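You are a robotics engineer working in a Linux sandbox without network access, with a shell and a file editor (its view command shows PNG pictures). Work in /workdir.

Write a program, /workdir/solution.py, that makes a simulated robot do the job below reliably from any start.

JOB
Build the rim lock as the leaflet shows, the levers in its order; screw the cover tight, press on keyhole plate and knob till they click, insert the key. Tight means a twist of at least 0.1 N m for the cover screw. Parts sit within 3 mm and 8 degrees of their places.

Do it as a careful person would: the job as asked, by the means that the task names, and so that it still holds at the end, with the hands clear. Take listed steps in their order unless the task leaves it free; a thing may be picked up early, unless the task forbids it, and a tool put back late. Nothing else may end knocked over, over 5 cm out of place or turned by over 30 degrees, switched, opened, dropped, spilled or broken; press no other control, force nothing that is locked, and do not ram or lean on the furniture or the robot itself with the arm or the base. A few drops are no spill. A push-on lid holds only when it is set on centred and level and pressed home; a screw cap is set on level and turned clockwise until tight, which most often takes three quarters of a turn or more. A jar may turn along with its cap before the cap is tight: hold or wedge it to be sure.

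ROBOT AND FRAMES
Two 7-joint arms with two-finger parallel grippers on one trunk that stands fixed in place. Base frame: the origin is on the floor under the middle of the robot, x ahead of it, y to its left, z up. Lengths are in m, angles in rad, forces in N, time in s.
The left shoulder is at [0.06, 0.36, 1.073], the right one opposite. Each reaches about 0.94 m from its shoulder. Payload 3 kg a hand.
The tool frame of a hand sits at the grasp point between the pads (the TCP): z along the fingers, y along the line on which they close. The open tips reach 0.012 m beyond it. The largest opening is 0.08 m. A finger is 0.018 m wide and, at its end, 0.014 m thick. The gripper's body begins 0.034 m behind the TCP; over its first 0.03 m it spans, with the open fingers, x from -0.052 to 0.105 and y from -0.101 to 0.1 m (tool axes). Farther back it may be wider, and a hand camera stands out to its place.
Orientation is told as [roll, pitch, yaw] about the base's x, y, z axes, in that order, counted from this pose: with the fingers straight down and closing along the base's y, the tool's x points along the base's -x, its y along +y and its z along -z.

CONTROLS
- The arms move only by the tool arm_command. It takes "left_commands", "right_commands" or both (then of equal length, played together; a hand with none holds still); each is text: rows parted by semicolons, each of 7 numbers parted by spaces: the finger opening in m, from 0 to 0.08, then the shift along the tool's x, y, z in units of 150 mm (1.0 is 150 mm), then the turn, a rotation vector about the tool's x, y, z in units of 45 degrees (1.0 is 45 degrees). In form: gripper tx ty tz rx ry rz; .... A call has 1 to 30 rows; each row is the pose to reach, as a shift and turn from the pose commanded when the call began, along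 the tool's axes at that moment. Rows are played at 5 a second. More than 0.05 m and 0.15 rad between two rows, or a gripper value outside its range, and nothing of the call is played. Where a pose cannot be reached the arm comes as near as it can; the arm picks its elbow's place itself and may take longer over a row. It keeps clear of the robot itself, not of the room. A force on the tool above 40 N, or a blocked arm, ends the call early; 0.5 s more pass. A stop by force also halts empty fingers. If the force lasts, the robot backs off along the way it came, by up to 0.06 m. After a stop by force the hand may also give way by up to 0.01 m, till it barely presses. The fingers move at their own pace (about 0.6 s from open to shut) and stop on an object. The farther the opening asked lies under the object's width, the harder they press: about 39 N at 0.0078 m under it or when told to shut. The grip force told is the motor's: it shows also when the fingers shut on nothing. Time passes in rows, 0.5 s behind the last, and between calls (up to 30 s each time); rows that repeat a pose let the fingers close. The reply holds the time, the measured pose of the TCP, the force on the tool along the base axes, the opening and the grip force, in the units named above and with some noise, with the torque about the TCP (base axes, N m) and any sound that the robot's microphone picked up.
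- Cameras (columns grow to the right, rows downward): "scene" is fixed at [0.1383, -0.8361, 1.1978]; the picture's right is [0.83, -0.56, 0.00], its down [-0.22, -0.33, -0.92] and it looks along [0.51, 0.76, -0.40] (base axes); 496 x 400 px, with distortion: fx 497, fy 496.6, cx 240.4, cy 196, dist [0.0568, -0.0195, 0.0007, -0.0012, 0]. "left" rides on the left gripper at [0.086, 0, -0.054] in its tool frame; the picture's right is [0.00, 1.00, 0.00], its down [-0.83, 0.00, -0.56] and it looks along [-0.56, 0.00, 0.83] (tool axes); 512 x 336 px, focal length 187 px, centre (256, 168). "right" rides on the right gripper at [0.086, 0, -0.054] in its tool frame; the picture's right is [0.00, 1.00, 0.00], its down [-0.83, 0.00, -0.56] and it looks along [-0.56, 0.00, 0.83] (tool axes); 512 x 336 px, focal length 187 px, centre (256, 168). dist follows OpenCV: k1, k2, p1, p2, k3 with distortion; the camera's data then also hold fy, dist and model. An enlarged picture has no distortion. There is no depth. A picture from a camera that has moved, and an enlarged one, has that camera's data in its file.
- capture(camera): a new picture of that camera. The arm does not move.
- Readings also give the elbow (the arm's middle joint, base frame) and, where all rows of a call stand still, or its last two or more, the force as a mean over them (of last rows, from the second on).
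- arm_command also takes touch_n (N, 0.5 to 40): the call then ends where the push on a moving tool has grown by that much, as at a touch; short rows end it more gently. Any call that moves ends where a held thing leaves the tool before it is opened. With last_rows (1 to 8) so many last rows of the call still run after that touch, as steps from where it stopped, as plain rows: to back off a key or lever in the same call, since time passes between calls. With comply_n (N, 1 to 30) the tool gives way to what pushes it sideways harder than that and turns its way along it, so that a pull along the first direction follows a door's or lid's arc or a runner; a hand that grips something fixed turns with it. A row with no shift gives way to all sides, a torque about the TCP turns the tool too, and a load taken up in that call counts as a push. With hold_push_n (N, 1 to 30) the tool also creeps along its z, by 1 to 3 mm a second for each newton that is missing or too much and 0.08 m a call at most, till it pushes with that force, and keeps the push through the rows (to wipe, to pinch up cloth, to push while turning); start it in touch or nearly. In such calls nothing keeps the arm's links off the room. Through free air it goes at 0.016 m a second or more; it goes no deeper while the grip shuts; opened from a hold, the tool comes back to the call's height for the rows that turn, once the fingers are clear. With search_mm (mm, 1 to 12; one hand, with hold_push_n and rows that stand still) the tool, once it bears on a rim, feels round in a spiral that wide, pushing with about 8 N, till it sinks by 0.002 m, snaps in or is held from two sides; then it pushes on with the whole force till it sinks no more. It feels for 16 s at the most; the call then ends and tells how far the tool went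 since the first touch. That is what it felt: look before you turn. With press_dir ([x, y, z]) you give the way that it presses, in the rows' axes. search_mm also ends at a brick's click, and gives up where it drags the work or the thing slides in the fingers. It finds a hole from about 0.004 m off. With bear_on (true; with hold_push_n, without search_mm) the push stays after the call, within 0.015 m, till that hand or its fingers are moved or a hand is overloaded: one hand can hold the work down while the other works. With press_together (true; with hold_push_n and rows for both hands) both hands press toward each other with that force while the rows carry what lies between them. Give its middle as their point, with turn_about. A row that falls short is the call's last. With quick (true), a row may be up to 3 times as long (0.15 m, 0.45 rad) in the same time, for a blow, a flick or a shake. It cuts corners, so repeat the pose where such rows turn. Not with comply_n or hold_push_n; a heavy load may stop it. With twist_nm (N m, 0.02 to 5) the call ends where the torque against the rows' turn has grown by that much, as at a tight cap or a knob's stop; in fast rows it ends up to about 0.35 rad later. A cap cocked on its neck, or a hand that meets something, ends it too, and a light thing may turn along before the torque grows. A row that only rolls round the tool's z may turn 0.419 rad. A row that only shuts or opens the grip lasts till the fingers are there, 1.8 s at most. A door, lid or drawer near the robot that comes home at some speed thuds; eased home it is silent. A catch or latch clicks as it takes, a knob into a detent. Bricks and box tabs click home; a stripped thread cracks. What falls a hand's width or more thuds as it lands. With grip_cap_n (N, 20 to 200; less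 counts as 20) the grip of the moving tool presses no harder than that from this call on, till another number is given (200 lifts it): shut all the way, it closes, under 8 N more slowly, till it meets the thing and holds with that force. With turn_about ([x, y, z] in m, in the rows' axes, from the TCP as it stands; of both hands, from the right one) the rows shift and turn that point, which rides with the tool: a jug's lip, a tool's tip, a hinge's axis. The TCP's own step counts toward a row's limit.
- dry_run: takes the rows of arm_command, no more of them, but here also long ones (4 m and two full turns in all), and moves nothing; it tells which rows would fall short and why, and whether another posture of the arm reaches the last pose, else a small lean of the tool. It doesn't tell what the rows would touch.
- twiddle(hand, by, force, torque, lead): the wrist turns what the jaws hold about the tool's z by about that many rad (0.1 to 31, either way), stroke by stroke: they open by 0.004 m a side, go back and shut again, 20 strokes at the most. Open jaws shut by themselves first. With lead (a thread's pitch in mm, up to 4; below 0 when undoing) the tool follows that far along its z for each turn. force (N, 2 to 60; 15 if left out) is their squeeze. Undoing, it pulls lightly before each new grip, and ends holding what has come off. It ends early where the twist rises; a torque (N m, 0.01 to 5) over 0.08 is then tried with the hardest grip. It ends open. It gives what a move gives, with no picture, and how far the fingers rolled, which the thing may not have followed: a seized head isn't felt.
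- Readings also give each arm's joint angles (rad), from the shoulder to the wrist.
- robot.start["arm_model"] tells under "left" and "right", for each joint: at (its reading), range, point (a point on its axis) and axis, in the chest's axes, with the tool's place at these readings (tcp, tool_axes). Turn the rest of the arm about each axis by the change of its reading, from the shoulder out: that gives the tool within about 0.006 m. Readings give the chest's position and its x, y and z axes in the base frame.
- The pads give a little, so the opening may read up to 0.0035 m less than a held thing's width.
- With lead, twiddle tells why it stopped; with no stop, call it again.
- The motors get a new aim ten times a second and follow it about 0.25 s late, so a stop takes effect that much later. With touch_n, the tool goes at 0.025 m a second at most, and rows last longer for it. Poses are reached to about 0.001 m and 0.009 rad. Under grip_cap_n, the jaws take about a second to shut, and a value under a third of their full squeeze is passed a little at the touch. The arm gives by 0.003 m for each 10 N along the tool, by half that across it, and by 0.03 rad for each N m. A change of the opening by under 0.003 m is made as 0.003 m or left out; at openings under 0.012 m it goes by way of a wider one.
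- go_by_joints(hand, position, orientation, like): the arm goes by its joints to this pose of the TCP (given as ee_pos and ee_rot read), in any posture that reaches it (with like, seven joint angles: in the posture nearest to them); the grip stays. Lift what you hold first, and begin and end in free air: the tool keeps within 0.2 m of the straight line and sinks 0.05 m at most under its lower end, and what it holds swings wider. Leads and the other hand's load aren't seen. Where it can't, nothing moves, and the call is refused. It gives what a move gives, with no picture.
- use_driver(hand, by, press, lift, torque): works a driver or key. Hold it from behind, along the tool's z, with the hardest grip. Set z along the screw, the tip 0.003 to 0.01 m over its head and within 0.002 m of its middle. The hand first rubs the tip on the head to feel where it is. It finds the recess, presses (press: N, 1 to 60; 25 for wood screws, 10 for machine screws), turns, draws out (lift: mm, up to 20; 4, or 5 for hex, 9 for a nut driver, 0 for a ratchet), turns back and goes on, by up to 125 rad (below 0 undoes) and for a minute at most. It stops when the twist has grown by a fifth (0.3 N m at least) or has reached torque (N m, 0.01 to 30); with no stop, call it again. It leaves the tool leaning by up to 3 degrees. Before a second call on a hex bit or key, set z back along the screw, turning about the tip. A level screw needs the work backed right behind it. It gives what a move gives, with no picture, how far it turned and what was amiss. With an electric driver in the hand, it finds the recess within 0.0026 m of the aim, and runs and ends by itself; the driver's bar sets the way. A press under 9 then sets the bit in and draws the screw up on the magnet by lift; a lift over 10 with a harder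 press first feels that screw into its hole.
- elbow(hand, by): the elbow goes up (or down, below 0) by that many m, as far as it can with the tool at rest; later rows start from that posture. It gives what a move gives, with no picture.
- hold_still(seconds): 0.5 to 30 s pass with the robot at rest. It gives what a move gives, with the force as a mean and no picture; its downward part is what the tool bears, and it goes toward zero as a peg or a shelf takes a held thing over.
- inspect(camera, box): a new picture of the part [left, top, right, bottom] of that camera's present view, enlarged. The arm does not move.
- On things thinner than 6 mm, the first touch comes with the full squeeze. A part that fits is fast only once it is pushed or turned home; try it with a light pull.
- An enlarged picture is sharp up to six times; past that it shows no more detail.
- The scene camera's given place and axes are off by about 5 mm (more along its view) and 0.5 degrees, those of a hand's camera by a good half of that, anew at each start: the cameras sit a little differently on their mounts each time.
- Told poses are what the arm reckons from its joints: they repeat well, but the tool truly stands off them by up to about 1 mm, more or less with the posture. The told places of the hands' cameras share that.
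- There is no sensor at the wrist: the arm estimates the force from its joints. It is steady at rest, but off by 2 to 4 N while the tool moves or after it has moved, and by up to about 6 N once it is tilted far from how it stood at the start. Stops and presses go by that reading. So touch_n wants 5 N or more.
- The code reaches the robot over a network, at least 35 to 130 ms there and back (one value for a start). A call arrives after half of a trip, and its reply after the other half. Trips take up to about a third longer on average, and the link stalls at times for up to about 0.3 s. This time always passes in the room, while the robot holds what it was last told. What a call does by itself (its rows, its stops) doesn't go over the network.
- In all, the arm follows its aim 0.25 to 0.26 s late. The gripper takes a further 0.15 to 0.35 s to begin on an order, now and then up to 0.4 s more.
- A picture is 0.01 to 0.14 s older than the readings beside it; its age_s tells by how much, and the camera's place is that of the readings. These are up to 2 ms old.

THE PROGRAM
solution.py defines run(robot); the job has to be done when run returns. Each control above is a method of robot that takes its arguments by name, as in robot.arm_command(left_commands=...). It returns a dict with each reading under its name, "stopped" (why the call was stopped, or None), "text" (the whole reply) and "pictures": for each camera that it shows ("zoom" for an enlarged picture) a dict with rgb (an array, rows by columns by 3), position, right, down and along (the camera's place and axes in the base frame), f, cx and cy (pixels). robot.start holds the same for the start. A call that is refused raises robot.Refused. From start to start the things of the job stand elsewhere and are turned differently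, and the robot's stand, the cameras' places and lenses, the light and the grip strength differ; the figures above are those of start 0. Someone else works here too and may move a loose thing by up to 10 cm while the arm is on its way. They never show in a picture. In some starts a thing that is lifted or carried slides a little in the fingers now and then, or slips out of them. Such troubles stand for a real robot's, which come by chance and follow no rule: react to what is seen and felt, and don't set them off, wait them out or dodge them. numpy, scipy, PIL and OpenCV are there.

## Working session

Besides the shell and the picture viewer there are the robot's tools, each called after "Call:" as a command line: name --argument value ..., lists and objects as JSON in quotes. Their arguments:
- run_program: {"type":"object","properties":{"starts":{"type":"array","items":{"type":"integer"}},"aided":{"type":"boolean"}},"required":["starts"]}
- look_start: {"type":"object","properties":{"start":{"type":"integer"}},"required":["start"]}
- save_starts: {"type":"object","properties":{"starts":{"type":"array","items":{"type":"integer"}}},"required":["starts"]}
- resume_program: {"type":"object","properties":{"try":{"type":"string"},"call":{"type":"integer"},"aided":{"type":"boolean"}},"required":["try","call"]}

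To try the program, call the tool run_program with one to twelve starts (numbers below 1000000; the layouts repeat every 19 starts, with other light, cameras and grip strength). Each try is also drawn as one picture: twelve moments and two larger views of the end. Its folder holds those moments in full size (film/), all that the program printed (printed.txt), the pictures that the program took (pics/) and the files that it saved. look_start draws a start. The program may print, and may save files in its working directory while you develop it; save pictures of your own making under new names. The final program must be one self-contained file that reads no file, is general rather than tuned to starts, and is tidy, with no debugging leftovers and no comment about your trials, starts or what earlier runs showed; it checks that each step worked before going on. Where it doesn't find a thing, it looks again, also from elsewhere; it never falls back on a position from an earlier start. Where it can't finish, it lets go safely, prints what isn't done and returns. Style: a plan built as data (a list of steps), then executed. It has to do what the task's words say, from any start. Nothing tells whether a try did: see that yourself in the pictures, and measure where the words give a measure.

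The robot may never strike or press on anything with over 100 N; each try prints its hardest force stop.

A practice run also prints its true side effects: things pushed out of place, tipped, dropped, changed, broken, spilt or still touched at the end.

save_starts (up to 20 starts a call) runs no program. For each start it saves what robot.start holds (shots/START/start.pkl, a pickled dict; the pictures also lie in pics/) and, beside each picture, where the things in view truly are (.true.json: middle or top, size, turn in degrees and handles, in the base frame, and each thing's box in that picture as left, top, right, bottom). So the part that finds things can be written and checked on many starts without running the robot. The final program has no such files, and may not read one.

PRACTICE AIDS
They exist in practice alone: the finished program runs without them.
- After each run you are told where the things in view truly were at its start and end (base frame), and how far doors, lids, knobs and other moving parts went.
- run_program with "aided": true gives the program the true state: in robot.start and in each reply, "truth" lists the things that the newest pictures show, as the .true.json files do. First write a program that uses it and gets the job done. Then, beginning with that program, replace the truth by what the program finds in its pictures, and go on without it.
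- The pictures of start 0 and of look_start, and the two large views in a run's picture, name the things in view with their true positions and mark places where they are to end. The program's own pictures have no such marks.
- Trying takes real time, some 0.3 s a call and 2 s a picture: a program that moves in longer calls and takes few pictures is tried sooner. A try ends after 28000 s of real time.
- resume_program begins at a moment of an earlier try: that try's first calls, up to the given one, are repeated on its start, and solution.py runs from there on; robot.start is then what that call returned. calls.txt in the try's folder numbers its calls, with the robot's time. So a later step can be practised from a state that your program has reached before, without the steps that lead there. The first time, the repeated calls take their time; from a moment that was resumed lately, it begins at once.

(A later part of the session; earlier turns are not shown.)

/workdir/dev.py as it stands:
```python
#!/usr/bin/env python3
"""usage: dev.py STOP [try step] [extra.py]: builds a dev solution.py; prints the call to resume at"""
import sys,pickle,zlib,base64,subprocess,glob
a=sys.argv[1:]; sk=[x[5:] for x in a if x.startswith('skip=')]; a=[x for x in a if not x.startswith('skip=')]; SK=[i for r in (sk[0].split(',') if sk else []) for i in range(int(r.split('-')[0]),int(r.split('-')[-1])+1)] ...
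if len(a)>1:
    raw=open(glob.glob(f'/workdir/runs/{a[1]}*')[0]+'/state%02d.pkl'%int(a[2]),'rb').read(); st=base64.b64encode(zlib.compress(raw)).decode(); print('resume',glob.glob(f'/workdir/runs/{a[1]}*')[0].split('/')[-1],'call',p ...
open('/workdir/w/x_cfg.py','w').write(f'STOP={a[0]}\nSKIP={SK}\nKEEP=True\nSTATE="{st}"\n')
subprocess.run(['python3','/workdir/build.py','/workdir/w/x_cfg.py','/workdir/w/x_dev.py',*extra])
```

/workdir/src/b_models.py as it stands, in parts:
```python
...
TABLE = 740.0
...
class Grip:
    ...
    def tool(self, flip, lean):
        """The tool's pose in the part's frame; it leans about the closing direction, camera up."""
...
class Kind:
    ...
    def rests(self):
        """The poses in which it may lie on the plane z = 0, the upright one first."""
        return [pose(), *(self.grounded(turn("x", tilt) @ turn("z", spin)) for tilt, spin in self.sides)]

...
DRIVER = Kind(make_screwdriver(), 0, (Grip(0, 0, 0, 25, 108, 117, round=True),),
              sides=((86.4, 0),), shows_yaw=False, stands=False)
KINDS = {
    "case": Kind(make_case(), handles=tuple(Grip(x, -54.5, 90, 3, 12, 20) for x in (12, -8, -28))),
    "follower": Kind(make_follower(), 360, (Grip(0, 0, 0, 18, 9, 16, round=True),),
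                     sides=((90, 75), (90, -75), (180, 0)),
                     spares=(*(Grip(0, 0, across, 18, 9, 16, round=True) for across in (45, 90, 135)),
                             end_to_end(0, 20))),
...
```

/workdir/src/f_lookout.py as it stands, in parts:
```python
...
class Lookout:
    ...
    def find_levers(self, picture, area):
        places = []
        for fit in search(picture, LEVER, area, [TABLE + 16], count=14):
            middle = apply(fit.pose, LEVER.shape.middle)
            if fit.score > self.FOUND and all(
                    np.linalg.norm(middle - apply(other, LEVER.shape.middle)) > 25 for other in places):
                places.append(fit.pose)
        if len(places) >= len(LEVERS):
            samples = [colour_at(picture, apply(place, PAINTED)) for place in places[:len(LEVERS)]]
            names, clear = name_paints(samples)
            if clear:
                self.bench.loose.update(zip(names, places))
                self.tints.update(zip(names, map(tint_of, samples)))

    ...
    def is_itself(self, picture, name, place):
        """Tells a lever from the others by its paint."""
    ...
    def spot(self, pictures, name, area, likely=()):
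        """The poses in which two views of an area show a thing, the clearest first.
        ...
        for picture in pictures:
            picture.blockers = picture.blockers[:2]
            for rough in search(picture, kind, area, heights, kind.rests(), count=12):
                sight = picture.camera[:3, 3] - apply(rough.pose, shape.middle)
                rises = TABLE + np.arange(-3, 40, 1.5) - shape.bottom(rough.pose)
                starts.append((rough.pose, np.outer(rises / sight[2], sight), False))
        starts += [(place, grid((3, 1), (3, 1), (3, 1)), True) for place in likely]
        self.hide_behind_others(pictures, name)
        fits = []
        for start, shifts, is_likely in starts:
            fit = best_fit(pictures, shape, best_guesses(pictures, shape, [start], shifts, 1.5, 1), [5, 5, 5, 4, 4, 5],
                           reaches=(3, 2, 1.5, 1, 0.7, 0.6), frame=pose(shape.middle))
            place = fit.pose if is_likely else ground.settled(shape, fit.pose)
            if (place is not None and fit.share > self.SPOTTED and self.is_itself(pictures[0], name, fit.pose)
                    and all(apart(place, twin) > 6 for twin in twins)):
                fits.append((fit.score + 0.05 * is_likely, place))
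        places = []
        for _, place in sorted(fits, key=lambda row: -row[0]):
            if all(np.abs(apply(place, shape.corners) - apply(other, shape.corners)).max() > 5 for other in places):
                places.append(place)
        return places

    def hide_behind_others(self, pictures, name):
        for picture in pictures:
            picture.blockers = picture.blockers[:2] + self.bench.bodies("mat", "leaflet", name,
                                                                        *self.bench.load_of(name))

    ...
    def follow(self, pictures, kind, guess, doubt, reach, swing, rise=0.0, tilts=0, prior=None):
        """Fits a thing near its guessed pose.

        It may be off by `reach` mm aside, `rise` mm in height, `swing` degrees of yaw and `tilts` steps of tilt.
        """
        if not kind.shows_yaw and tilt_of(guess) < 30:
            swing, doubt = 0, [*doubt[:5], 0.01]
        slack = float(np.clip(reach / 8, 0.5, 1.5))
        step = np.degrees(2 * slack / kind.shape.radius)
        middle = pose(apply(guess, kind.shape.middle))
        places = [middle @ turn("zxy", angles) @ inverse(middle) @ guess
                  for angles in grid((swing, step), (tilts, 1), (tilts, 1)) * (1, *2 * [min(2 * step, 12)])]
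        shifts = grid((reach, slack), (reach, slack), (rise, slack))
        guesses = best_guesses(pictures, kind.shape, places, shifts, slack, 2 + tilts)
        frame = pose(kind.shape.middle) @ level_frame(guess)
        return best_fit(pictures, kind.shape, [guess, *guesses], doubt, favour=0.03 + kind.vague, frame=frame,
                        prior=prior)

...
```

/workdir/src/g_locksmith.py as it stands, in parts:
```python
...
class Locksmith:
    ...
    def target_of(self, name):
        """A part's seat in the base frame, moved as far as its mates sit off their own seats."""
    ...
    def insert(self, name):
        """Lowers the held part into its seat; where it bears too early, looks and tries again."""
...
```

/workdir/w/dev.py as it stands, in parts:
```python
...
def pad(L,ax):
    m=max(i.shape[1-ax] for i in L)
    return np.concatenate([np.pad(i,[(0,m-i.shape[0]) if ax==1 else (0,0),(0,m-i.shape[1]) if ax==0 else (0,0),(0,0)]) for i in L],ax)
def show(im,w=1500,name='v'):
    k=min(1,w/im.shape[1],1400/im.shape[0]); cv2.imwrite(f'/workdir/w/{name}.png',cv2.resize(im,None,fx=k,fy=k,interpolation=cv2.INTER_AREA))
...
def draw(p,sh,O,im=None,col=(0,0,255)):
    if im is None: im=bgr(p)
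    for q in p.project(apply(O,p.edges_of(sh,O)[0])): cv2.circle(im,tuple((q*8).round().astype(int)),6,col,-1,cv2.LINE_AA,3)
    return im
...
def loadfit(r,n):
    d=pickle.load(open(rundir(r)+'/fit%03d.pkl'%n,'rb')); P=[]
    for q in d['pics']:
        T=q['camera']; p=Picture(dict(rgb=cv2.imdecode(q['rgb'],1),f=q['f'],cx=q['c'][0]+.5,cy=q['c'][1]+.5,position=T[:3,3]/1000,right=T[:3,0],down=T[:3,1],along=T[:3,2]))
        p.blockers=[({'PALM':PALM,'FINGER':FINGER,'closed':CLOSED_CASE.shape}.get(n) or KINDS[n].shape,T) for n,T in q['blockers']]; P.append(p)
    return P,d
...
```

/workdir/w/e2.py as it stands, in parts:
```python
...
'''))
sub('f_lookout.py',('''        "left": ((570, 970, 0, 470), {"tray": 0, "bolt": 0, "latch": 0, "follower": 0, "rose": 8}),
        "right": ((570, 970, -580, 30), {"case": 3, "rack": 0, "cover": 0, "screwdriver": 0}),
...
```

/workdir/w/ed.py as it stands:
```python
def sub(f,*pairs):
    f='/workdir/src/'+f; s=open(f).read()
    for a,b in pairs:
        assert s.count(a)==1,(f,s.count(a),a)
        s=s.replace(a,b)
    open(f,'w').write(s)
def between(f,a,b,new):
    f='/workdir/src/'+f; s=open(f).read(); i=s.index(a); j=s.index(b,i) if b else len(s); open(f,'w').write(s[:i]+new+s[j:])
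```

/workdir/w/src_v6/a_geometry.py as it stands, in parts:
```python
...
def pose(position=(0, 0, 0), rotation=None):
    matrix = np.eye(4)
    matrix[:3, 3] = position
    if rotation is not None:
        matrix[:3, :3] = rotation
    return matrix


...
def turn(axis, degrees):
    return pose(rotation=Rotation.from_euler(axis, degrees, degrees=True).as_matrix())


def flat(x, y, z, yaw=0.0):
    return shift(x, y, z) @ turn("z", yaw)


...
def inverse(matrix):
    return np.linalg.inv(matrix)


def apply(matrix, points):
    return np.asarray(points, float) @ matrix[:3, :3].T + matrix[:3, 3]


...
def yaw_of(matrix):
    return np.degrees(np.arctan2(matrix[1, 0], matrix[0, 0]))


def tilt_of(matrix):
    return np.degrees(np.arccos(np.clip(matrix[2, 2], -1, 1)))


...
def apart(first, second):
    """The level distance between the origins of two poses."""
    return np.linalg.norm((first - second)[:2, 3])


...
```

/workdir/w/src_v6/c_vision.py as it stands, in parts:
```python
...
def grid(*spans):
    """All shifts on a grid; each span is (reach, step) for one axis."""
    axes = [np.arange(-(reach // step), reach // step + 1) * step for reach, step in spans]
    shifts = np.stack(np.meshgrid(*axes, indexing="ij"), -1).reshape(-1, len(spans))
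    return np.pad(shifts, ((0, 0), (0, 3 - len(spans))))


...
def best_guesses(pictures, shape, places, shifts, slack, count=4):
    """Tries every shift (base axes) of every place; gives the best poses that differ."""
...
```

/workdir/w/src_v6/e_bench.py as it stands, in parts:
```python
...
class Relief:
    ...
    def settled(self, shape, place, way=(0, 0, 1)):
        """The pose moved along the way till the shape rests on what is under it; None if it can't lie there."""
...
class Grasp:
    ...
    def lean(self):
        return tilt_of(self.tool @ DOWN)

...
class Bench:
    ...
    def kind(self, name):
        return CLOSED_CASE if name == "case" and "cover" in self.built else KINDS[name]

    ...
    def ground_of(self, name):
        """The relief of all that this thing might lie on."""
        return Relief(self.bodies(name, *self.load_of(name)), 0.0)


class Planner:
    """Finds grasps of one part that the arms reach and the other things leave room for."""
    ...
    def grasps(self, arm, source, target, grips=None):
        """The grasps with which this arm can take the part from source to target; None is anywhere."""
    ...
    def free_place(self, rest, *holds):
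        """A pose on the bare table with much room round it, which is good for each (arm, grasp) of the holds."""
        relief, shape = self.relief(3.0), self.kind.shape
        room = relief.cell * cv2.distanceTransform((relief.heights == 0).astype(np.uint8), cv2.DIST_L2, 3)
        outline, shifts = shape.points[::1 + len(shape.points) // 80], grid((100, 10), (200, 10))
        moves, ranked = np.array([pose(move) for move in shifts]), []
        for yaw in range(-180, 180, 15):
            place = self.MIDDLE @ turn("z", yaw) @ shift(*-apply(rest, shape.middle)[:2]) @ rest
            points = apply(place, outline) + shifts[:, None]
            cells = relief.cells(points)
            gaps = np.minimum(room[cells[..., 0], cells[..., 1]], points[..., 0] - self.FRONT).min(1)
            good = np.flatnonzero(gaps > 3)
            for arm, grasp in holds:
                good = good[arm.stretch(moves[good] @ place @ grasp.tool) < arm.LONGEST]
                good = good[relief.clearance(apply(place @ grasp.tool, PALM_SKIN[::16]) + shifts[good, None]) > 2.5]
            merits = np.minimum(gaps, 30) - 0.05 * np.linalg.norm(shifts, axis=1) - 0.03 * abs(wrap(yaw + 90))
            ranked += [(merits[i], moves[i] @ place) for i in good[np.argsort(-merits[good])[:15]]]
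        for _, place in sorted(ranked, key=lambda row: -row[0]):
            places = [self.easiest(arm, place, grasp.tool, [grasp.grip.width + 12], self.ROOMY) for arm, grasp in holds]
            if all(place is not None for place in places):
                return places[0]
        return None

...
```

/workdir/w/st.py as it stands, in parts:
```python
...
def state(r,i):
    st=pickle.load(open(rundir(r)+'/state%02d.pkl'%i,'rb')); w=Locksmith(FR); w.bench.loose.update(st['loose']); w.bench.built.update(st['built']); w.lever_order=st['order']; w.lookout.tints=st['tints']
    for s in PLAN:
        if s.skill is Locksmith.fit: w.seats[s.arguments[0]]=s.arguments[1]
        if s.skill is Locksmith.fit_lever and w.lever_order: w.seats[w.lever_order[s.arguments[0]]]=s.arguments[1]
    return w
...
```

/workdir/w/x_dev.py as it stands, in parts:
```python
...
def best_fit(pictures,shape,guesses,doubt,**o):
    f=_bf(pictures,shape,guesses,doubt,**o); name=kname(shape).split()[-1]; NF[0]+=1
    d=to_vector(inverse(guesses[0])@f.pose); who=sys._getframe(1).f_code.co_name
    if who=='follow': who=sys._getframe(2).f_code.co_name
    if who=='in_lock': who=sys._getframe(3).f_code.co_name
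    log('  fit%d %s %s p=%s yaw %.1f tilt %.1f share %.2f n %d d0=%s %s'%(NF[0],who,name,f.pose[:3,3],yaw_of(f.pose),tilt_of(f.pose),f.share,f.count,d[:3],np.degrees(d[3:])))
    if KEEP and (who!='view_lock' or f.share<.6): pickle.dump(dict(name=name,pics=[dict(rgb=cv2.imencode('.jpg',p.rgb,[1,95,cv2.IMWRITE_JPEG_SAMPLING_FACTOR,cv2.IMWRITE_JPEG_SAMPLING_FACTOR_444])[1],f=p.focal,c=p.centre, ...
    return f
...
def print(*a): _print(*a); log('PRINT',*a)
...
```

View /workdir/runs/037_start27/film.png

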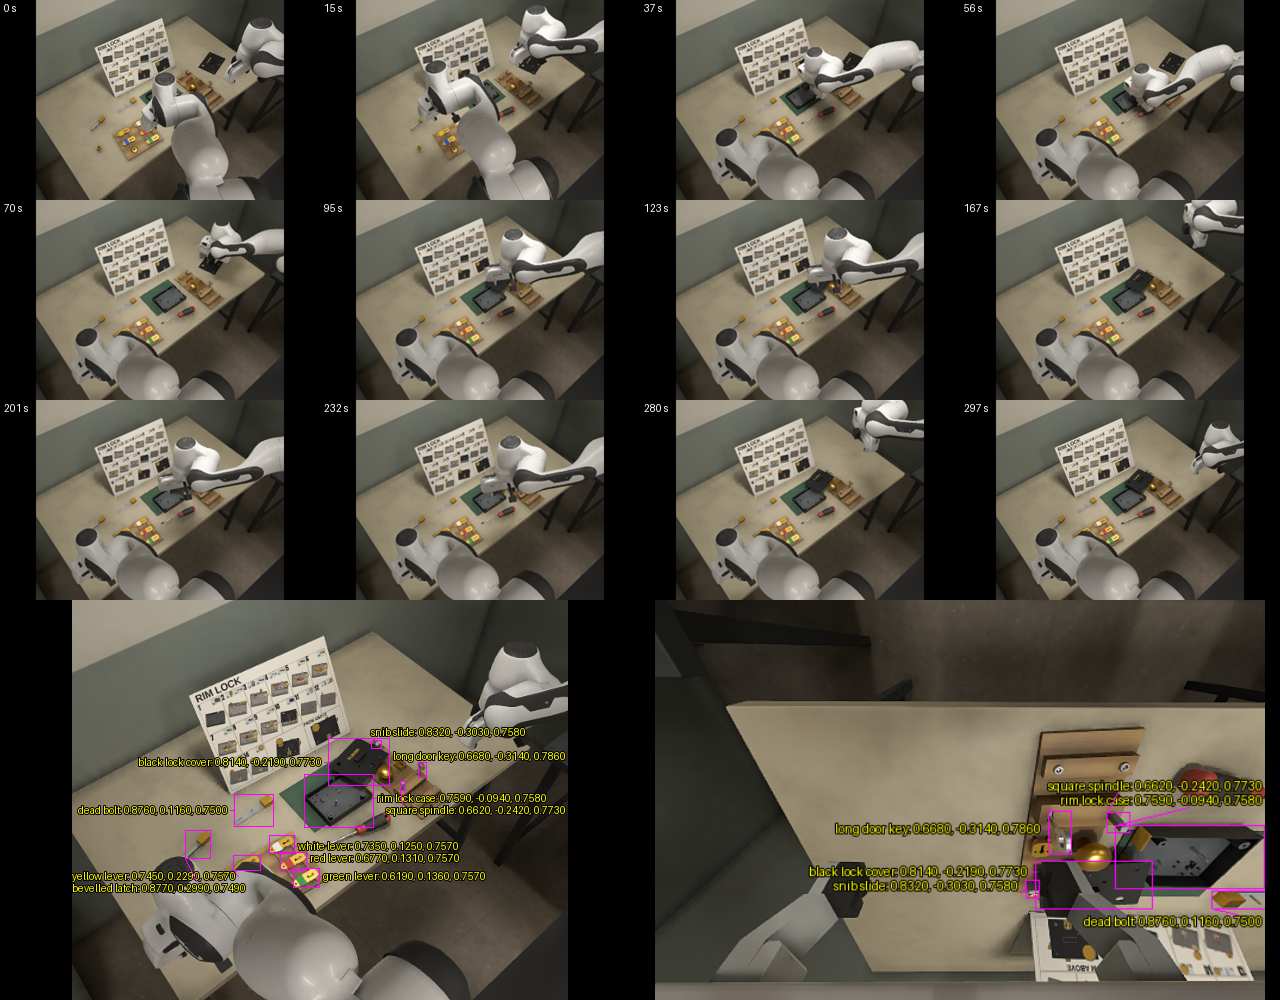

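```bash
cd /workdir && cat w/refit.py w/st.py; sed -n 95,206p src/c_vision.py; ls runs/037_start27/*.pkl | head -3; ls runs/037_start27/state*; ls w/*.py; nproc
```

```text
from dev import *
# refit.py run n[,n..] [zoom]: refit with present models and draw
ims=[]
for a in sys.argv[1:]:
    r,n=a.split(':'); P,d=loadfit(r,int(n)); sh=shape_of(d['name'])
    f=best_fit(P,sh,[d['pose']],d['doubt'],**d['o']); print(a,d['name'],'share %.2f n %d'%(f.share,f.count),to_vector(inverse(d['pose'])@f.pose)[:3])
    for p in P:
        q=p.project(apply(f.pose,sh.corners)); lo=np.clip(q.min(0)-12,0,None).astype(int); hi=np.minimum(q.max(0)+12,p.rgb.shape[1::-1]).astype(int); k=min(480/(hi-lo)); k=min(k,6)
        im=cv2.resize(bgr(p)[lo[1]:hi[1],lo[0]:hi[0]],None,fx=k,fy=k,interpolation=cv2.INTER_CUBIC)
        for u in (p.project(apply(f.pose,p.edges_of(sh,f.pose)[0]))-lo+.5)*k-.5: cv2.circle(im,tuple((u*8).round().astype(int)),9,(0,0,255),-1,cv2.LINE_AA,3)
        ims.append(im)
rows=[[]]
for im in ims:
    if sum(i.shape[1] for i in rows[-1])+im.shape[1]>1500: rows.append([])
    rows[-1].append(im)
show(pad([pad(x,1) for x in rows if x],0))
from dev import *
class FR: start={f'{s}_{k}':v for s in('left','right') for k,v in dict(ee_rot=[0,0,0],ee_pos=[.6,0,1],gripper_width=.08,wrist_force=[0,0,0]).items()}; Refused=RuntimeError
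def state(r,i):
    st=pickle.load(open(rundir(r)+'/state%02d.pkl'%i,'rb')); w=Locksmith(FR); w.bench.loose.update(st['loose']); w.bench.built.update(st['built']); w.lever_order=st['order']; w.lookout.tints=st['tints']
    for s in PLAN:
        if s.skill is Locksmith.fit: w.seats[s.arguments[0]]=s.arguments[1]
        if s.skill is Locksmith.fit_lever and w.lever_order: w.seats[w.lever_order[s.arguments[0]]]=s.arguments[1]
    return w
def top(b,k=0.75,extra=(),label=''):
    r=Relief(b.bodies()+list(extra),0.0); h=r.heights[int(80/r.cell):int(530/r.cell),int(170/r.cell):int(1200/r.cell)]*r.STEP
    im=cv2.applyColorMap(np.clip(np.sqrt(h)*28,0,255).astype(np.uint8),cv2.COLORMAP_TURBO)[::-1,::-1]
    im=cv2.resize(im,None,fx=k*r.cell,fy=k*r.cell,interpolation=cv2.INTER_AREA); cv2.putText(im,label,(4,16),0,.55,(255,255,255),1); return im
if __name__=='__main__':
    T=[top(state(a.split(':')[0],int(a.split(':')[1])).bench,label=a) for a in sys.argv[1:]]
    show(pad([pad(T[i:i+2],1) for i in range(0,len(T),2)],0),1560)

def resampled(source, target, size):
    """A picture as another lens at the same place would show it, and which pixels it covers."""
    scale = target["f"] / source["f"]
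    offset = [target[key] - scale * source[key] + (scale - 1) / 2 for key in ("cx", "cy")]
    mapping = np.c_[scale * np.eye(2), offset]
    rgb = source["rgb"].astype(np.float32)
    covered = cv2.warpAffine(np.ones(rgb.shape[:2], np.uint8), mapping, size, flags=cv2.INTER_NEAREST)
    return cv2.warpAffine(rgb, mapping, size, borderMode=cv2.BORDER_REPLICATE), covered > 0


def grid(*spans):
    """All shifts on a grid; each span is (reach, step) for one axis."""
    axes = [np.arange(-(reach // step), reach // step + 1) * step for reach, step in spans]
    shifts = np.stack(np.meshgrid(*axes, indexing="ij"), -1).reshape(-1, len(spans))
    return np.pad(shifts, ((0, 0), (0, 3 - len(spans))))


def edge_support(picture, shape, place, shifts, slack):
    """For each shift of the place: how many of the shape's edge points meet an edge, and of how many."""
    points, normals = picture.edges_of(shape, place)
    total = len(points)
    if not total:
        return np.zeros(len(shifts)), 0
    maps = picture.edge_distances()
    local = apply(inverse(picture.camera) @ place, points).astype(np.float32)
    moves = (shifts @ picture.camera[:3, :3]).astype(np.float32)
    which = np.round(np.arctan2(normals[:, 1], normals[:, 0]) / np.pi * len(maps)).astype(int) % len(maps)
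    spread = max(1.0, slack * picture.focal / np.median(local[:, 2]))
    support, kept = np.zeros(len(shifts)), np.arange(len(shifts))
    for count in (24, 160):
        some = np.unique(np.linspace(0, total - 1, count).astype(int))
        pixels = np.rint(picture.pixels(local[some] + moves[kept, None])).astype(np.int32)
        u = np.clip(pixels[..., 0], 0, maps.shape[2] - 1)
        v = np.clip(pixels[..., 1], 0, maps.shape[1] - 1)
        near = 1 / (1 + (maps[which[some], v, u] / spread) ** 2) ** 2
        mean = np.where((u == pixels[..., 0]) & (v == pixels[..., 1]), near, 0.15).mean(1)
        support[kept] = mean * (0.8 if count == 24 else 1)
        kept = kept[np.argsort(-mean)[:150 + len(shifts) // 30]]
    return support * total, total


def best_guesses(pictures, shape, places, shifts, slack, count=4):
    """Tries every shift (base axes) of every place; gives the best poses that differ."""
    scores = np.zeros((len(places), len(shifts)), np.float32)
    for row, place in enumerate(places):
        support, totals = zip(*(edge_support(picture, shape, place, shifts, slack) for picture in pictures))
        scores[row] = sum(support) / (sum(totals) + 10)
    guesses = []
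    probe = shape.corners[:: 1 + len(shape.corners) // 20]
    for index in np.argsort(-scores, axis=None)[:100 * count]:
        row, column = np.unravel_index(index, scores.shape)
        guess = pose(shifts[column]) @ places[row]
        if all(np.abs(apply(guess, probe) - apply(other, probe)).max() > 2.5 * slack
               for other in guesses):
            guesses.append(guess)
        if len(guesses) == count:
            break
    return guesses


class Fit:
    """A fitted pose; `share` is the part of the expected edges that was found."""

    def __init__(self, place, share, count):
        self.pose, self.share, self.count = place, share, count
        self.score = share * count / (count + 20)


def refine(pictures, shape, guess, doubt, reaches=(2.0, 1.2, 0.8, 0.5, 0.35, 0.3),
           prior=None, frame=np.eye(4)):
    """Pulls the shape onto the edges.

    `doubt` gives the spread (mm, degrees) round the prior pose, along and about the axes of
    `frame`, which is given in the shape's frame.
    """
    anchor = (guess if prior is None else prior) @ frame
    stiffness = 1 / np.r_[doubt[:3], np.radians(doubt[3:])] ** 2
    place, back = guess @ frame, inverse(frame)
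    share, count = 0.0, 0
    for reach in reaches:
        slopes, misses, weights, limits = [], [], [], []
        for picture in pictures:
            points, normals = picture.edges_of(shape, place @ back)
            if not len(points):
                continue
            points = apply(back, points)
            view = inverse(picture.camera) @ place
            local = apply(view, points)
            scale = picture.focal / local[:, 2]
            offset, strength = picture.nearest_edges(picture.pixels(local), normals,
                                                     max(1.0, reach * np.median(scale)))
            pull = np.c_[normals, -(normals * local[:, :2]).sum(1) / local[:, 2]] @ view[:3, :3]
            slopes.append(np.c_[pull, np.cross(points, pull)])
            misses.append(offset / scale)
            weights.append(strength / (0.2 ** 2 + (1.0 / scale) ** 2))
            limits.append(np.maximum(reach, 1.5 / scale))
        if not slopes:
            return Fit(guess, 0.0, 0)
        slope, miss, weight, limit = map(np.concatenate, (slopes, misses, weights, limits))
        weight *= min(1, 60 / max(np.count_nonzero(weight), 1))
        drift, step = to_vector(inverse(anchor) @ place), np.zeros(6)
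        for _ in range(5):
            trust = weight / (1 + ((miss - slope @ step) / (0.4 * limit)) ** 2) ** 2
            step = np.linalg.solve(slope.T @ (slope * trust[:, None]) + np.diag(stiffness),
                                   slope.T @ (trust * miss) - stiffness * drift)
        place = place @ from_vector(step)
        found = (weight > 0) & (np.abs(miss - slope @ step) < 0.7 * limit)
        share, count = found.mean(), int(found.sum())
    return Fit(place @ back, share, count)


runs/037_start27/fit001.pkl
runs/037_start27/fit002.pkl
runs/037_start27/fit003.pkl
runs/037_start27/state01.pkl
runs/037_start27/state02.pkl
runs/037_start27/state03.pkl
runs/037_start27/state04.pkl
runs/037_start27/state16.pkl
w/big.py
w/dev.py
w/e1.py
w/e2.py
w/e3.py
w/ed.py
w/explore_007.py
w/fits.py
w/geo_old.py
w/lib0.py
w/m_case.py
w/m_case0.py
w/m_fing.py
w/m_left.py
w/m_right.py
w/mod.py
w/montage.py
w/ortho.py
w/refit.py
w/reg.py
w/st.py
w/t1.py
w/t_46.py
w/t_46b.py
w/t_cz.py
w/t_find.py
w/t_fit.py
w/t_gap.py
w/t_helix.py
w/t_ho.py
w/t_knob.py
w/t_leaf.py
w/t_leafpose.py
w/t_palm.py
w/t_plan.py
w/t_plan4.py
w/t_plan5.py
w/t_prof.py
w/t_scr.py
w/t_sd.py
w/t_sdf.py
w/t_sdm.py
w/t_sdr.py
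w/t_sdv.py
w/t_spr.py
w/t_spring.py
w/t_spring2.py
w/t_spring3.py
w/t_spring4.py
w/t_stat.py
w/t_sweep.py
w/t_top4.py
w/t_top5.py
w/tune.py
w/x_cfg.py
w/x_dev.py
w/x_fine.py
w/x_late.py
w/x_look.py
w/x_palm.py
w/x_screw.py
w/x_slip.py
w/x_survey.py
w/x_t1.py
w/x_twist.py
2
```

```bash
cd /workdir && sed -n 1,120p src/b_models.py | grep -n "class Grip" -A75 | head -120; grep -n "DRIVER" -B1 -A8 src/b_models.py | head -50; sed -n 135,156p w/src_v6/d_arm.py; grep -n STROKE w/src_v6/d_arm.py | head -1
```

```text
322-             sides=((75, 0), (180, 0)), shows_yaw=False, stands=False)
323:DRIVER = Kind(make_screwdriver(), 0, (Grip(0, 0, 0, 25, 108, 117, round=True),),
324-              sides=((86.4, 0),), shows_yaw=False, stands=False)
325-KINDS = {
326-    "case": Kind(make_case(), handles=tuple(Grip(x, -54.5, 90, 3, 12, 20) for x in (12, -8, -28))),
327-    "follower": Kind(make_follower(), 360, (Grip(0, 0, 0, 18, 9, 16, round=True),),
328-                     sides=((90, 75), (90, -75), (180, 0)),
329-                     spares=(*(Grip(0, 0, across, 18, 9, 16, round=True) for across in (45, 90, 135)),
330-                             end_to_end(0, 20))),
331-    "latch": Kind(make_latch(), 360, (Grip(69.5, 3.5, 0, 39, 9, 16),),
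--
356-    "mat": Kind(Shape([box(-104, 104, -81, 81, 0, 3)], spacing=2.0), 180),
357:    "screwdriver": DRIVER,
358-    "leaflet": Kind(make_leaflet()),
359-}
360-CLOSED_CASE = Kind(Shape.joined([(KINDS["case"].shape, shift()), (KINDS["cover"].shape, shift(z=RIM))], 2.0))
361-
362-RACK_PLACES = {
363-    "knob": flat(-30, -54, 8), "link": flat(0, 0, 16), "keyhole plate": flat(34, -50.8, 16),
364-    "snib": flat(30, 44.2, 8), "spring": flat(-26, 44, 15), "spindle": flat(-36.4, -122, 8),
365-    "key": flat(36, -117.8, 8) @ turn("x", 3),
                break
        else:
            self.play([lifted(start, -1.8), start, start])
        self.lower(4, 5)

    def press(self, over, force):
        """Pushes down till a click or this force, then lets up; keeps the TCP over the given pose."""
        start, clicks, idle = self.aim, self.clicks, self.push
        for _ in range(16):
            command = shift(*(over - self.pose)[:2, 3], -1.3) @ self.aim
            if not self.play([command, command]) or self.clicks > clicks or self.push - idle > force:
                break
        eased = pose((*over[:2, 3], self.pose[2, 3]), start[:3, :3])
        self.play([eased, eased])

    def spin(self, degrees, step=22.0, **options):
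        """Rolls the hand about its fingers, clockwise as seen from the wrist."""
        shares = np.linspace(0, 1, int(abs(degrees) / step) + 2)[1:]
        return self.play([self.aim @ turn("z", share * degrees) for share in shares], **options)

    def screw(self, width, turns, twist):
        """Turns a head of this width between the open fingers; tells whether it stands the twist (N m) after that."""
13:    WRIST, STROKE = (-105.0, 200.0), 240.0
```

```bash
cd /workdir && cat w/dev.py | head -40; python3 - <<'E'
import sys; sys.path.insert(0,'w')
from ed import *
between('f_lookout.py',"        fits = []\n        for start, shifts, is_likely","        places = []\n        for _, place in sorted(fits",
'''        fits = [(self.fit_among(pictures, shape, [start], shifts), is_likely) for start, shifts, is_likely in starts]
        for fit, _ in sorted(fits, key=lambda row: -row[0].score)[:3]:
            if fit.share < self.SURE:
                askew = [swung(fit.pose, shape.middle, (0, x, y)) for x, y, _ in grid((24, 6), (24, 6))]
                fits.append((self.fit_among(pictures, shape, askew, grid((6, 2), (6, 2), (10, 2))), False))
        ranked = []
        for fit, is_likely in fits:
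            place = fit.pose if is_likely else ground.settled(shape, fit.pose)
            if (place is not None and fit.share > self.SPOTTED and self.is_itself(pictures[0], name, fit.pose)
                    and all(apart(place, twin) > 6 for twin in twins)):
                ranked.append((fit.score + 0.05 * is_likely, place))
''')
sub('f_lookout.py',("for _, place in sorted(fits, key=lambda row: -row[0]):","for _, place in sorted(ranked, key=lambda row: -row[0]):"),
("    def hide_behind_others(",'''    def fit_among(self, pictures, shape, places, shifts):
        return best_fit(pictures, shape, best_guesses(pictures, shape, places, shifts, 1.5, 1), [5, 5, 5, 4, 4, 5],
                        reaches=(3, 2, 1.5, 1, 0.7, 0.6), frame=pose(shape.middle))

    def hide_behind_others('''),
('''        middle = pose(apply(guess, kind.shape.middle))
        places = [middle @ turn("zxy", angles) @ inverse(middle) @ guess
''','''        places = [swung(guess, kind.shape.middle, angles)
'''))
E
grep -n "^def lifted" -A4 src/a_geometry.py; sed -n '/def spot/,/return places/p' src/f_lookout.py
```

```text
import sys,pickle,json,glob,time; sys.path.insert(0,'/workdir/src')
from h_plan import *
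np.set_printoptions(suppress=True,linewidth=170,precision=2)
def pad(L,ax):
    m=max(i.shape[1-ax] for i in L)
    return np.concatenate([np.pad(i,[(0,m-i.shape[0]) if ax==1 else (0,0),(0,m-i.shape[1]) if ax==0 else (0,0),(0,0)]) for i in L],ax)
def show(im,w=1500,name='v'):
    k=min(1,w/im.shape[1],1400/im.shape[0]); cv2.imwrite(f'/workdir/w/{name}.png',cv2.resize(im,None,fx=k,fy=k,interpolation=cv2.INTER_AREA))
def bgr(p): return np.ascontiguousarray((255*(p.rgb[:,:,::-1]/255.)**0.75).astype(np.uint8))
def load(d):
    T=d['told']; p=Picture(dict(rgb=d['rgb'],f=d['f'],cx=d['c'][0]+.5,cy=d['c'][1]+.5,position=T[:3,3]/1000,right=T[:3,0],down=T[:3,1],along=T[:3,2]),d['D'])
    p.tool=p.told@inverse(MOUNT); p.blockers=fingers_at(p.tool,d['width']); return p
def draw(p,sh,O,im=None,col=(0,0,255)):
    if im is None: im=bgr(p)
    for q in p.project(apply(O,p.edges_of(sh,O)[0])): cv2.circle(im,tuple((q*8).round().astype(int)),6,col,-1,cv2.LINE_AA,3)
    return im
def truth(s):
    d={}
    for f in glob.glob(f'/workdir/shots/{s%19}/pics/*.true.json'):
        for t in json.load(open(f))['things']: d[t['name']]=t
    return d
def loadfit(r,n):
    d=pickle.load(open(rundir(r)+'/fit%03d.pkl'%n,'rb')); P=[]
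    for q in d['pics']:
        T=q['camera']; p=Picture(dict(rgb=cv2.imdecode(q['rgb'],1),f=q['f'],cx=q['c'][0]+.5,cy=q['c'][1]+.5,position=T[:3,3]/1000,right=T[:3,0],down=T[:3,1],along=T[:3,2]))
        p.blockers=[({'PALM':PALM,'FINGER':FINGER,'closed':CLOSED_CASE.shape}.get(n) or KINDS[n].shape,T) for n,T in q['blockers']]; P.append(p)
    return P,d
def rundir(r):
    r=str(r); return glob.glob(f'/workdir/runs/{r}_*')[0] if '_' not in r and len(r)==3 else glob.glob(f'/workdir/runs/{r}*')[0]
def shape_of(n): return CLOSED_CASE.shape if n=='closed' else next(k.shape for m,k in KINDS.items() if m.endswith(n))
36:def lifted(matrix, height):
37-    return shift(z=height) @ matrix
38-
39-
40-def inverse(matrix):
    def spot(self, pictures, name, area, likely=()):
        """The poses in which two views of an area show a thing, the clearest first.

        It may be in one of the `likely` poses, or anywhere else, also on other things or on its side.
        """
        kind, ground = self.bench.kind(name), self.bench.ground_of(name)
        shape, heights = kind.shape, TABLE + np.array((2, 14, 28) if kind.grips else (2,))
        twins = [self.bench.pose(other) for other in (*self.bench.loose, *self.bench.built)
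                 if other != name and KINDS[other] is kind and (other in self.bench.loose or name not in LEVERS)]
        starts = []
        for picture in pictures:
            picture.blockers = picture.blockers[:2]
            for rough in search(picture, kind, area, heights, kind.rests(), count=12):
                sight = picture.camera[:3, 3] - apply(rough.pose, shape.middle)
                rises = TABLE + np.arange(-3, 40, 1.5) - shape.bottom(rough.pose)
                starts.append((rough.pose, np.outer(rises / sight[2], sight), False))
        starts += [(place, grid((3, 1), (3, 1), (3, 1)), True) for place in likely]
        self.hide_behind_others(pictures, name)
        fits = [(self.fit_among(pictures, shape, [start], shifts), is_likely) for start, shifts, is_likely in starts]
        for fit, _ in sorted(fits, key=lambda row: -row[0].score)[:3]:
            if fit.share < self.SURE:
                askew = [swung(fit.pose, shape.middle, (0, x, y)) for x, y, _ in grid((24, 6), (24, 6))]
                fits.append((self.fit_among(pictures, shape, askew, grid((6, 2), (6, 2), (10, 2))), False))
        ranked = []
        for fit, is_likely in fits:
            place = fit.pose if is_likely else ground.settled(shape, fit.pose)
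            if (place is not None and fit.share > self.SPOTTED and self.is_itself(pictures[0], name, fit.pose)
                    and all(apart(place, twin) > 6 for twin in twins)):
                ranked.append((fit.score + 0.05 * is_likely, place))
        places = []
        for _, place in sorted(ranked, key=lambda row: -row[0]):
            if all(np.abs(apply(place, shape.corners) - apply(other, shape.corners)).max() > 5 for other in places):
                places.append(place)
        return places
```

```bash
cd /workdir && python3 - <<'E'
import sys; sys.path.insert(0,'w')
from ed import *
sub('a_geometry.py',("def inverse(matrix):",'''def swung(matrix, point, angles):
    """The pose turned about one of its own points, by these degrees about the base's z, x and y."""
    pivot = pose(apply(matrix, point))
    return pivot @ turn("zxy", angles) @ inverse(pivot) @ matrix


def inverse(matrix):'''))
sub('f_lookout.py',("-row[0].score)[:3]:","-row[0].score)[:4]:"))
E
cat > w/t_spot.py <<'E'
from st import *
w=state('037_start27',4)
for n in (7,32,57):
    P,d=loadfit('037_start27',n); t=time.time()
    pl=w.lookout.spot(P,'cover',(600,930,-320,0))
    print(n,time.time()-t,[(p[:3,3],round(yaw_of(p)),round(tilt_of(p),1)) for p in pl[:4]])
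    if pl and n==7:
        w.lookout.hide_behind_others(P,'cover'); show(pad([draw(p,KINDS['cover'].shape,pl[0]) for p in P],1))
E
cd w && python3 t_spot.py
```

```text
7 7.772361993789673 [(array([ 814.2 , -218.04,  765.32]), -75, np.float64(6.1))]
32 7.523993015289307 [(array([ 814.44, -218.26,  765.42]), -75, np.float64(6.0))]
57 7.81095814704895 []
```

```bash
cd /workdir && cat > w/t_spot.py <<'E'
from st import *
import f_lookout
w=state('037_start27',4)
of=w.lookout.fit_among
def fa(*a):
    f=of(*a)
    if f.share>.4: print('   ',len(a[2]),f.pose[:3,3],round(yaw_of(f.pose)),round(tilt_of(f.pose),1),round(f.share,2),f.count,w.bench.ground_of('cover').settled(a[1],f.pose) is not None)
    return f
w.lookout.fit_among=fa
for n in (7,57):
    P,d=loadfit('037_start27',n); t=time.time()
    pl=w.lookout.spot(P,'cover',(600,930,-320,0))
    if pl:
        g=next(Planner(w.bench,'cover').grasps(w.right,pl[0],w.target_of('cover')),None); print(g and g.lean())
E
cd w && python3 t_spot.py; cd ..; grep -n "def grips_at" -A22 src/b_models.py;  grep -n "def is_toppled" -A3 src/*.py
```

```text
    1 [ 814.87 -218.9   766.01] -76 3.0 0.43 395 True
    1 [ 816.02 -219.05  764.5 ] -77 2.9 0.42 389 True
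    1 [ 816.18 -219.12  764.35] -77 2.7 0.4 373 True
    81 [ 814.2  -218.04  766.9 ] -75 6.1 0.58 537 True
    81 [ 814.23 -218.03  766.41] -75 5.8 0.54 504 True
    81 [ 814.26 -218.04  766.35] -75 5.8 0.54 499 True
    81 [ 814.87 -218.24  765.6 ] -76 5.3 0.5 464 True
0.0
    1 [ 818.54 -216.89  760.28] -77 3.7 0.42 367 True
    81 [772.84 -52.74 732.63] 89 6.5 0.58 108 False
292:    def grips_at(self, place, spare=False):
293-        """The grips, or the spares, on the thing as it lies in this pose."""
294-        grips = self.spares if spare else self.grips
295-        if not is_toppled(place):
296-            return [grip for grip in grips if not is_toppled(grip.rest)]
297-        return [side for grip in grips for side in grip.toppled(self.grounded(place))]
298-
299-    def alike(self, place):
300-        """The poses that are the same as this one."""
301-        return [place @ turn("z", yaw) for yaw in np.arange(0, 360, 360 if is_toppled(place) else self.period or 15)]
302-
303-    def nearest(self, place, other):
304-        """Of the poses that are the same as this one, the one that is turned most like the other."""
305-        angle = yaw_of(inverse(place) @ other)
306-        return place @ turn("z", self.period * round(angle / self.period) if self.period else angle)
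307-
308-
309-def round_pin(x, width, tips, level):
310-    return tuple(Grip(x, 0, across, width, tips, level, up_to(33), round=True) for across in range(0, 180, 15))
311-
312-
313-def end_to_end(x, height):
314-    """A grip on the top and the underside of a part that lies on its side."""
src/a_geometry.py:71:def is_toppled(matrix):
src/a_geometry.py-72-    return tilt_of(matrix) > 50
src/a_geometry.py-73-
src/a_geometry.py-74-
```

```bash
cd /workdir && cat w/t_ho.py | head -30; grep -n "def make_screwdriver" -A12 src/b_models.py w/src_v6/b_models.py; cat w/t_plan5.py; ls runs | tail -50 | tr '\n' ' '
```

```text
from st import *
from scipy.spatial import cKDTree
w=state('032_start36',4); L,R=w.left,w.right; O=w.OFFERED
for a in(L,R):
    T=O@w.HOLDS[a.side][0]; print(a.side,T[:3,3],T[:3,0],T[:3,2],'stretch',a.stretch(T),'roll',a.roll(T),a.roll(upright(T)),a.reaches(T),a.reaches(T@shift(z=-70)))
def pts(a,wd): return apply(O@w.HOLDS[a.side][0],np.vstack([finger_points(wd),PALM_SKIN]))
for wl,wr in((25,48),(50,32),(25,50)): print(wl,wr,cKDTree(pts(L,wl)).query(pts(R,wr))[0].min())
print('palm to driver',[cKDTree(apply(O@w.HOLDS[a.side][0],PALM_SKIN)).query(apply(O,DRIVER.shape.skin(2)))[0].min() for a in (L,R)])
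for d in ['032_start%d'%i for i in range(36,48)]+['031_start%d'%i for i in range(29,36)]:
    w=state(d,4); p=w.bench.pose('screwdriver'); P=flat(*apply(p,(116,0,0))[:2],TABLE,yaw_of(p)-90)@DRIVER.rests()[1]; w.bench.loose['screwdriver']=P
    t0=time.time(); g=next((g for g in Planner(w.bench,'screwdriver').grasps(w.left,P,None) if g.tool[2,0]<0 and .2<g.tool[2,2]<.5),None)
    print(d,g and (g.tool[:3,3],g.tool[2,2].round(2),g.opening,round(w.left.stretch(P@g.tool)),to_vector(inverse(w.HOLDS['left'][0])@g.tool).round(2)),round(time.time()-t0,1))
src/b_models.py:187:def make_screwdriver():
src/b_models.py-188-    """It stands on its tip; its colour changes at three bands."""
src/b_models.py-189-    profiles = ([(0.6, 0), (3, 3.2), (3, 106)], [(4, 102), (9.5, 103.3), (12.3, 106.3), (13.2, 111), (11.8, 125)],
src/b_models.py-190-                [(11.6, 119), (15, 143), (15.9, 156), (16.2, 195), (14.7, 199.5), (10.5, 202.8), (3, 204.5)])
src/b_models.py-191-    ring = np.vstack([arc(0, 0, 1), (1, 0)])
src/b_models.py-192-    bands = [(at_height(radius * ring, z), at_height(ring, 0))
src/b_models.py-193-             for radius, z in ((3.02, 15.5), (12.7, 126.5), (16.2, 188.3))]
src/b_models.py-194-    return Shape([lathe(0, 0, profile) for profile in profiles], bands, spacing=1.5)
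src/b_models.py-195-
src/b_models.py-196-
src/b_models.py-197-LEANING = turn("y", 30) @ turn("z", -90) @ turn("x", 90)
src/b_models.py-198-LEVER_ICONS = ((120, 257, 0), (187, 257, 0), (-147.7, 169.3, 0), (-80.7, 169.3, 0), (-13.7, 169.3, 0))
src/b_models.py-199-
--
w/src_v6/b_models.py:187:def make_screwdriver():
w/src_v6/b_models.py-188-    def round_bar(profile):
w/src_v6/b_models.py-189-        return apply(shift(-90, 0, 14.5) @ turn("y", 90), lathe(0, 0, profile, 16))
w/src_v6/b_models.py-190-
w/src_v6/b_models.py-191-    return Shape([round_bar([(7, 1), (13, 5), (16.5, 14), (16.5, 58), (12, 85)]),
w/src_v6/b_models.py-192-                  round_bar([(12, 85), (13, 98), (10, 105), (5, 107)]),
w/src_v6/b_models.py-193-                  round_bar([(2.8, 107), (2.8, 194), (1, 198)])], spacing=2.0)
w/src_v6/b_models.py-194-
w/src_v6/b_models.py-195-
w/src_v6/b_models.py-196-LEANING = turn("y", 30) @ turn("z", -90) @ turn("x", 90)
w/src_v6/b_models.py-197-LEVER_ICONS = ((120, 257, 0), (187, 257, 0), (-147.7, 169.3, 0), (-80.7, 169.3, 0), (-13.7, 169.3, 0))
w/src_v6/b_models.py-198-
w/src_v6/b_models.py-199-
from st import *
import time
def dry(w,name):
    out=[]; b=w.bench; t0=time.process_time()
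    def take(arm,name,choose):
        g=choose()
        if g is None: raise Setback('none')
        w.grasp=g; out.append('%s%.0f%s'%(arm.side[0],tilt_of(g.source@g.tool@DOWN),'' if any(g.grip is x for x in KINDS[name].grips) else '*%.0f'%g.grip.width))
    def lay(place,gap): b.loose[name]=place; out[-1]+='>%.0f'%tilt_of(place)
    def slide(arm,name,d):
        g=Planner(b,name).slide(arm,d)
        if g is None: raise Setback('noslide')
        b.put(name,g.target); out.append('S')
    w.take,w.lay_down,w.slide=take,lay,slide; w.park=lambda a:None
    try: w.fetch(name); out[-1]+='/%.0f'%tilt_of(w.grasp.target@w.grasp.tool@DOWN)
    except Setback as e: out.append('FAIL')
    return ','.join(out)+('(%.0fs)'%(time.process_time()-t0) if time.process_time()-t0>6 else '')
def names(w):
    return [s.arguments[0] if s.skill is Locksmith.fit else w.lever_order[s.arguments[0]] for s in PLAN if s.skill in(Locksmith.fit,Locksmith.fit_lever)]
def build(w,n): w.bench.loose.pop(n); w.bench.built[n]=w.seats[n].pose
if __name__=='__main__':
  if sys.argv[1]=='all':
    for d in sys.argv[2:]:
        w=state(d,4); res=[]
        for n in names(w): res.append(n[:4]+':'+dry(w,n)); build(w,n)
        print(d,' '.join(res),flush=True)
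  else:
    rng=np.random.default_rng(1); runs=['031_start%d'%i for i in range(24,36)]
    for name in sys.argv[2:]:
        for rest,side in zip(KINDS[name].rests(),[0,*KINDS[name].sides]):
            if side and side[0]==180: continue
            res=[]
            for k in range(int(sys.argv[1])):
                w=state(runs[rng.integers(12)],4)
                for n in names(w):
                    if n==name: break
                    build(w,n)
                G=Relief(w.bench.bodies(name),0.5); sh=KINDS[name].shape
                while True:
                    p=flat(rng.uniform(620,800),rng.uniform(-250,200) if name in('latch','bolt','follower','rose') or 'lever' in name else rng.uniform(-300,0),TABLE,rng.uniform(0,360))@shift(*-apply(rest,sh.middle)[:2])@rest
                    c=G.clearance(apply(p,sh.points))
                    if c>-0.1: break
                    if c>-3.1 and G.clearance(apply(p,sh.points)[:,None]).max()<-2.9+apply(p,sh.points)[:,2].max()-TABLE+.2: p=lifted(p,-c); break
                w.bench.loose[name]=p; im=top(w.bench,label=name); res.append(dry(w,name)); "FAIL" in res[-1] and cv2.imwrite("/tmp/f_%s_%d_%d.png"%(name[:4],side and side[1],k),im)
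            print(name,side,' | '.join(res),flush=True)
031_start24 031_start25 031_start26 031_start27 031_start28 031_start29 031_start30 031_start31 031_start32 031_start33 031_start34 031_start35 032_start36 032_start37 032_start38 032_start39 032_start40 032_start41 032_start42 032_start43 032_start44 032_start45 032_start46 032_start47 033_start36 033_start38 033_start43 033_start47 034_start20 034_start21 034_start22 034_start23 034_start24 034_start25 034_start26 034_start27 034_start28 034_start29 034_start30 034_start31 035_start20 035_start22 036_start20 036_start21 036_start27 036_start29 037_start20 037_start21 037_start27 037_start29 
```

```bash
cd /workdir && cat > w/t_sd2.py <<'E'
from st import *
def conv(w):
    p=w.bench.pose('screwdriver'); P=flat(*apply(p,(116,0,0))[:2],TABLE,yaw_of(p)-90)@DRIVER.rests()[1]; w.bench.loose['screwdriver']=P; return P
for d in ['032_start%d'%i for i in range(36,48)]+['031_start%d'%i for i in range(29,36)]:
    w0=state(d,3); conv(w0); w=state(d,4); P=conv(w); o=[]
    for v in (w0,w):
        g=next((g for g in Planner(v.bench,'screwdriver').grasps(v.left,P,None) if g.tool[2,0]<0 and .2<g.tool[2,2]<.5),None); o.append(g and g.opening)
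    c0,c=w0.bench.pose('case'),w.bench.pose('case')
    far=lambda c:round(apart(c@pose(w.FAR_POINTS['case']),pose(w.right.shoulder)))
    print(d,int(d[-2:])%19,apply(P,(0,0,117))[:2],round(yaw_of(P)),o,c0[:2,3],c[:2,3],round(yaw_of(c)),far(c0),far(c))
E
cd w && python3 t_sd2.py
```

```text
032_start36 17 [ 618.72 -116.63] 6 [37, 37] [770.63 -92.55] [750.01 -98.47] -91 801 779
032_start37 18 [640.  -60.6] -16 [37, 37] [796.4  -61.36] [754.21 -78.54] -93 834 789
032_start38 0 [609.36 -78.68] -10 [37, 37] [784.33 -75.24] [742.89 -90.51] -70 832 788
032_start39 1 [613.09 -96.8 ] 0 [37, 37] [774.76 -53.51] [746.15 -66.07] -98 812 781
032_start40 2 [611.52 -84.99] -11 [37, 37] [798.03 -83.77] [757.63 -98.27] -80 837 795
032_start41 3 [615.34 -56.25] -8 [37, 37] [795.26 -84.73] [757.57 -99.4 ] -98 821 781
032_start42 4 [ 603.46 -113.57] 11 [37, 37] [807.24 -77.66] [769.19 -92.3 ] -89 842 801
032_start43 5 [626.55 -86.43] 7 [37, 37] [806.63 -89.55] [ 765.61 -104.22] -94 834 791
032_start44 6 [614.36 -32.4 ] -5 [37, 37] [796.42 -63.38] [757.06 -79.77] -101 827 784
032_start45 7 [622.45 -80.06] -7 [37, 37] [784.46 -73.35] [747.55 -87.68] -89 821 782
032_start46 8 [638.23 -74.7 ] -12 [37, 37] [796.75 -76.3 ] [757.1  -93.63] -91 831 788
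032_start47 9 [618.14 -72.53] 18 [37, 37] [774.09 -50.87] [740.87 -64.81] -92 817 781
031_start29 10 [ 694.93 -112.02] 1 [37, 29] [810.67 -55.8 ] [782.44 -86.89] -89 852 816
031_start30 11 [621.8  -63.97] 12 [37, 37] [778.76 -78.29] [743.91 -91.07] -82 819 782
031_start31 12 [600.89 -40.41] 3 [37, 37] [773.56 -47.86] [740.99 -61.34] -95 815 780
031_start32 13 [593.29 -96.93] -11 [37, 37] [793.77 -56.5 ] [753.84 -74.01] -82 841 798
031_start33 14 [606.27 -71.68] 7 [37, 37] [807.74 -63.14] [768.25 -79.26] -88 847 805
031_start34 15 [605.09 -75.15] 3 [37, 37] [791.26 -63.54] [756.89 -76.85] -107 816 780
031_start35 16 [611.58 -79.57] -7 [37, 37] [761.93 -66.98] [736.64 -75.97] -84 806 779
```

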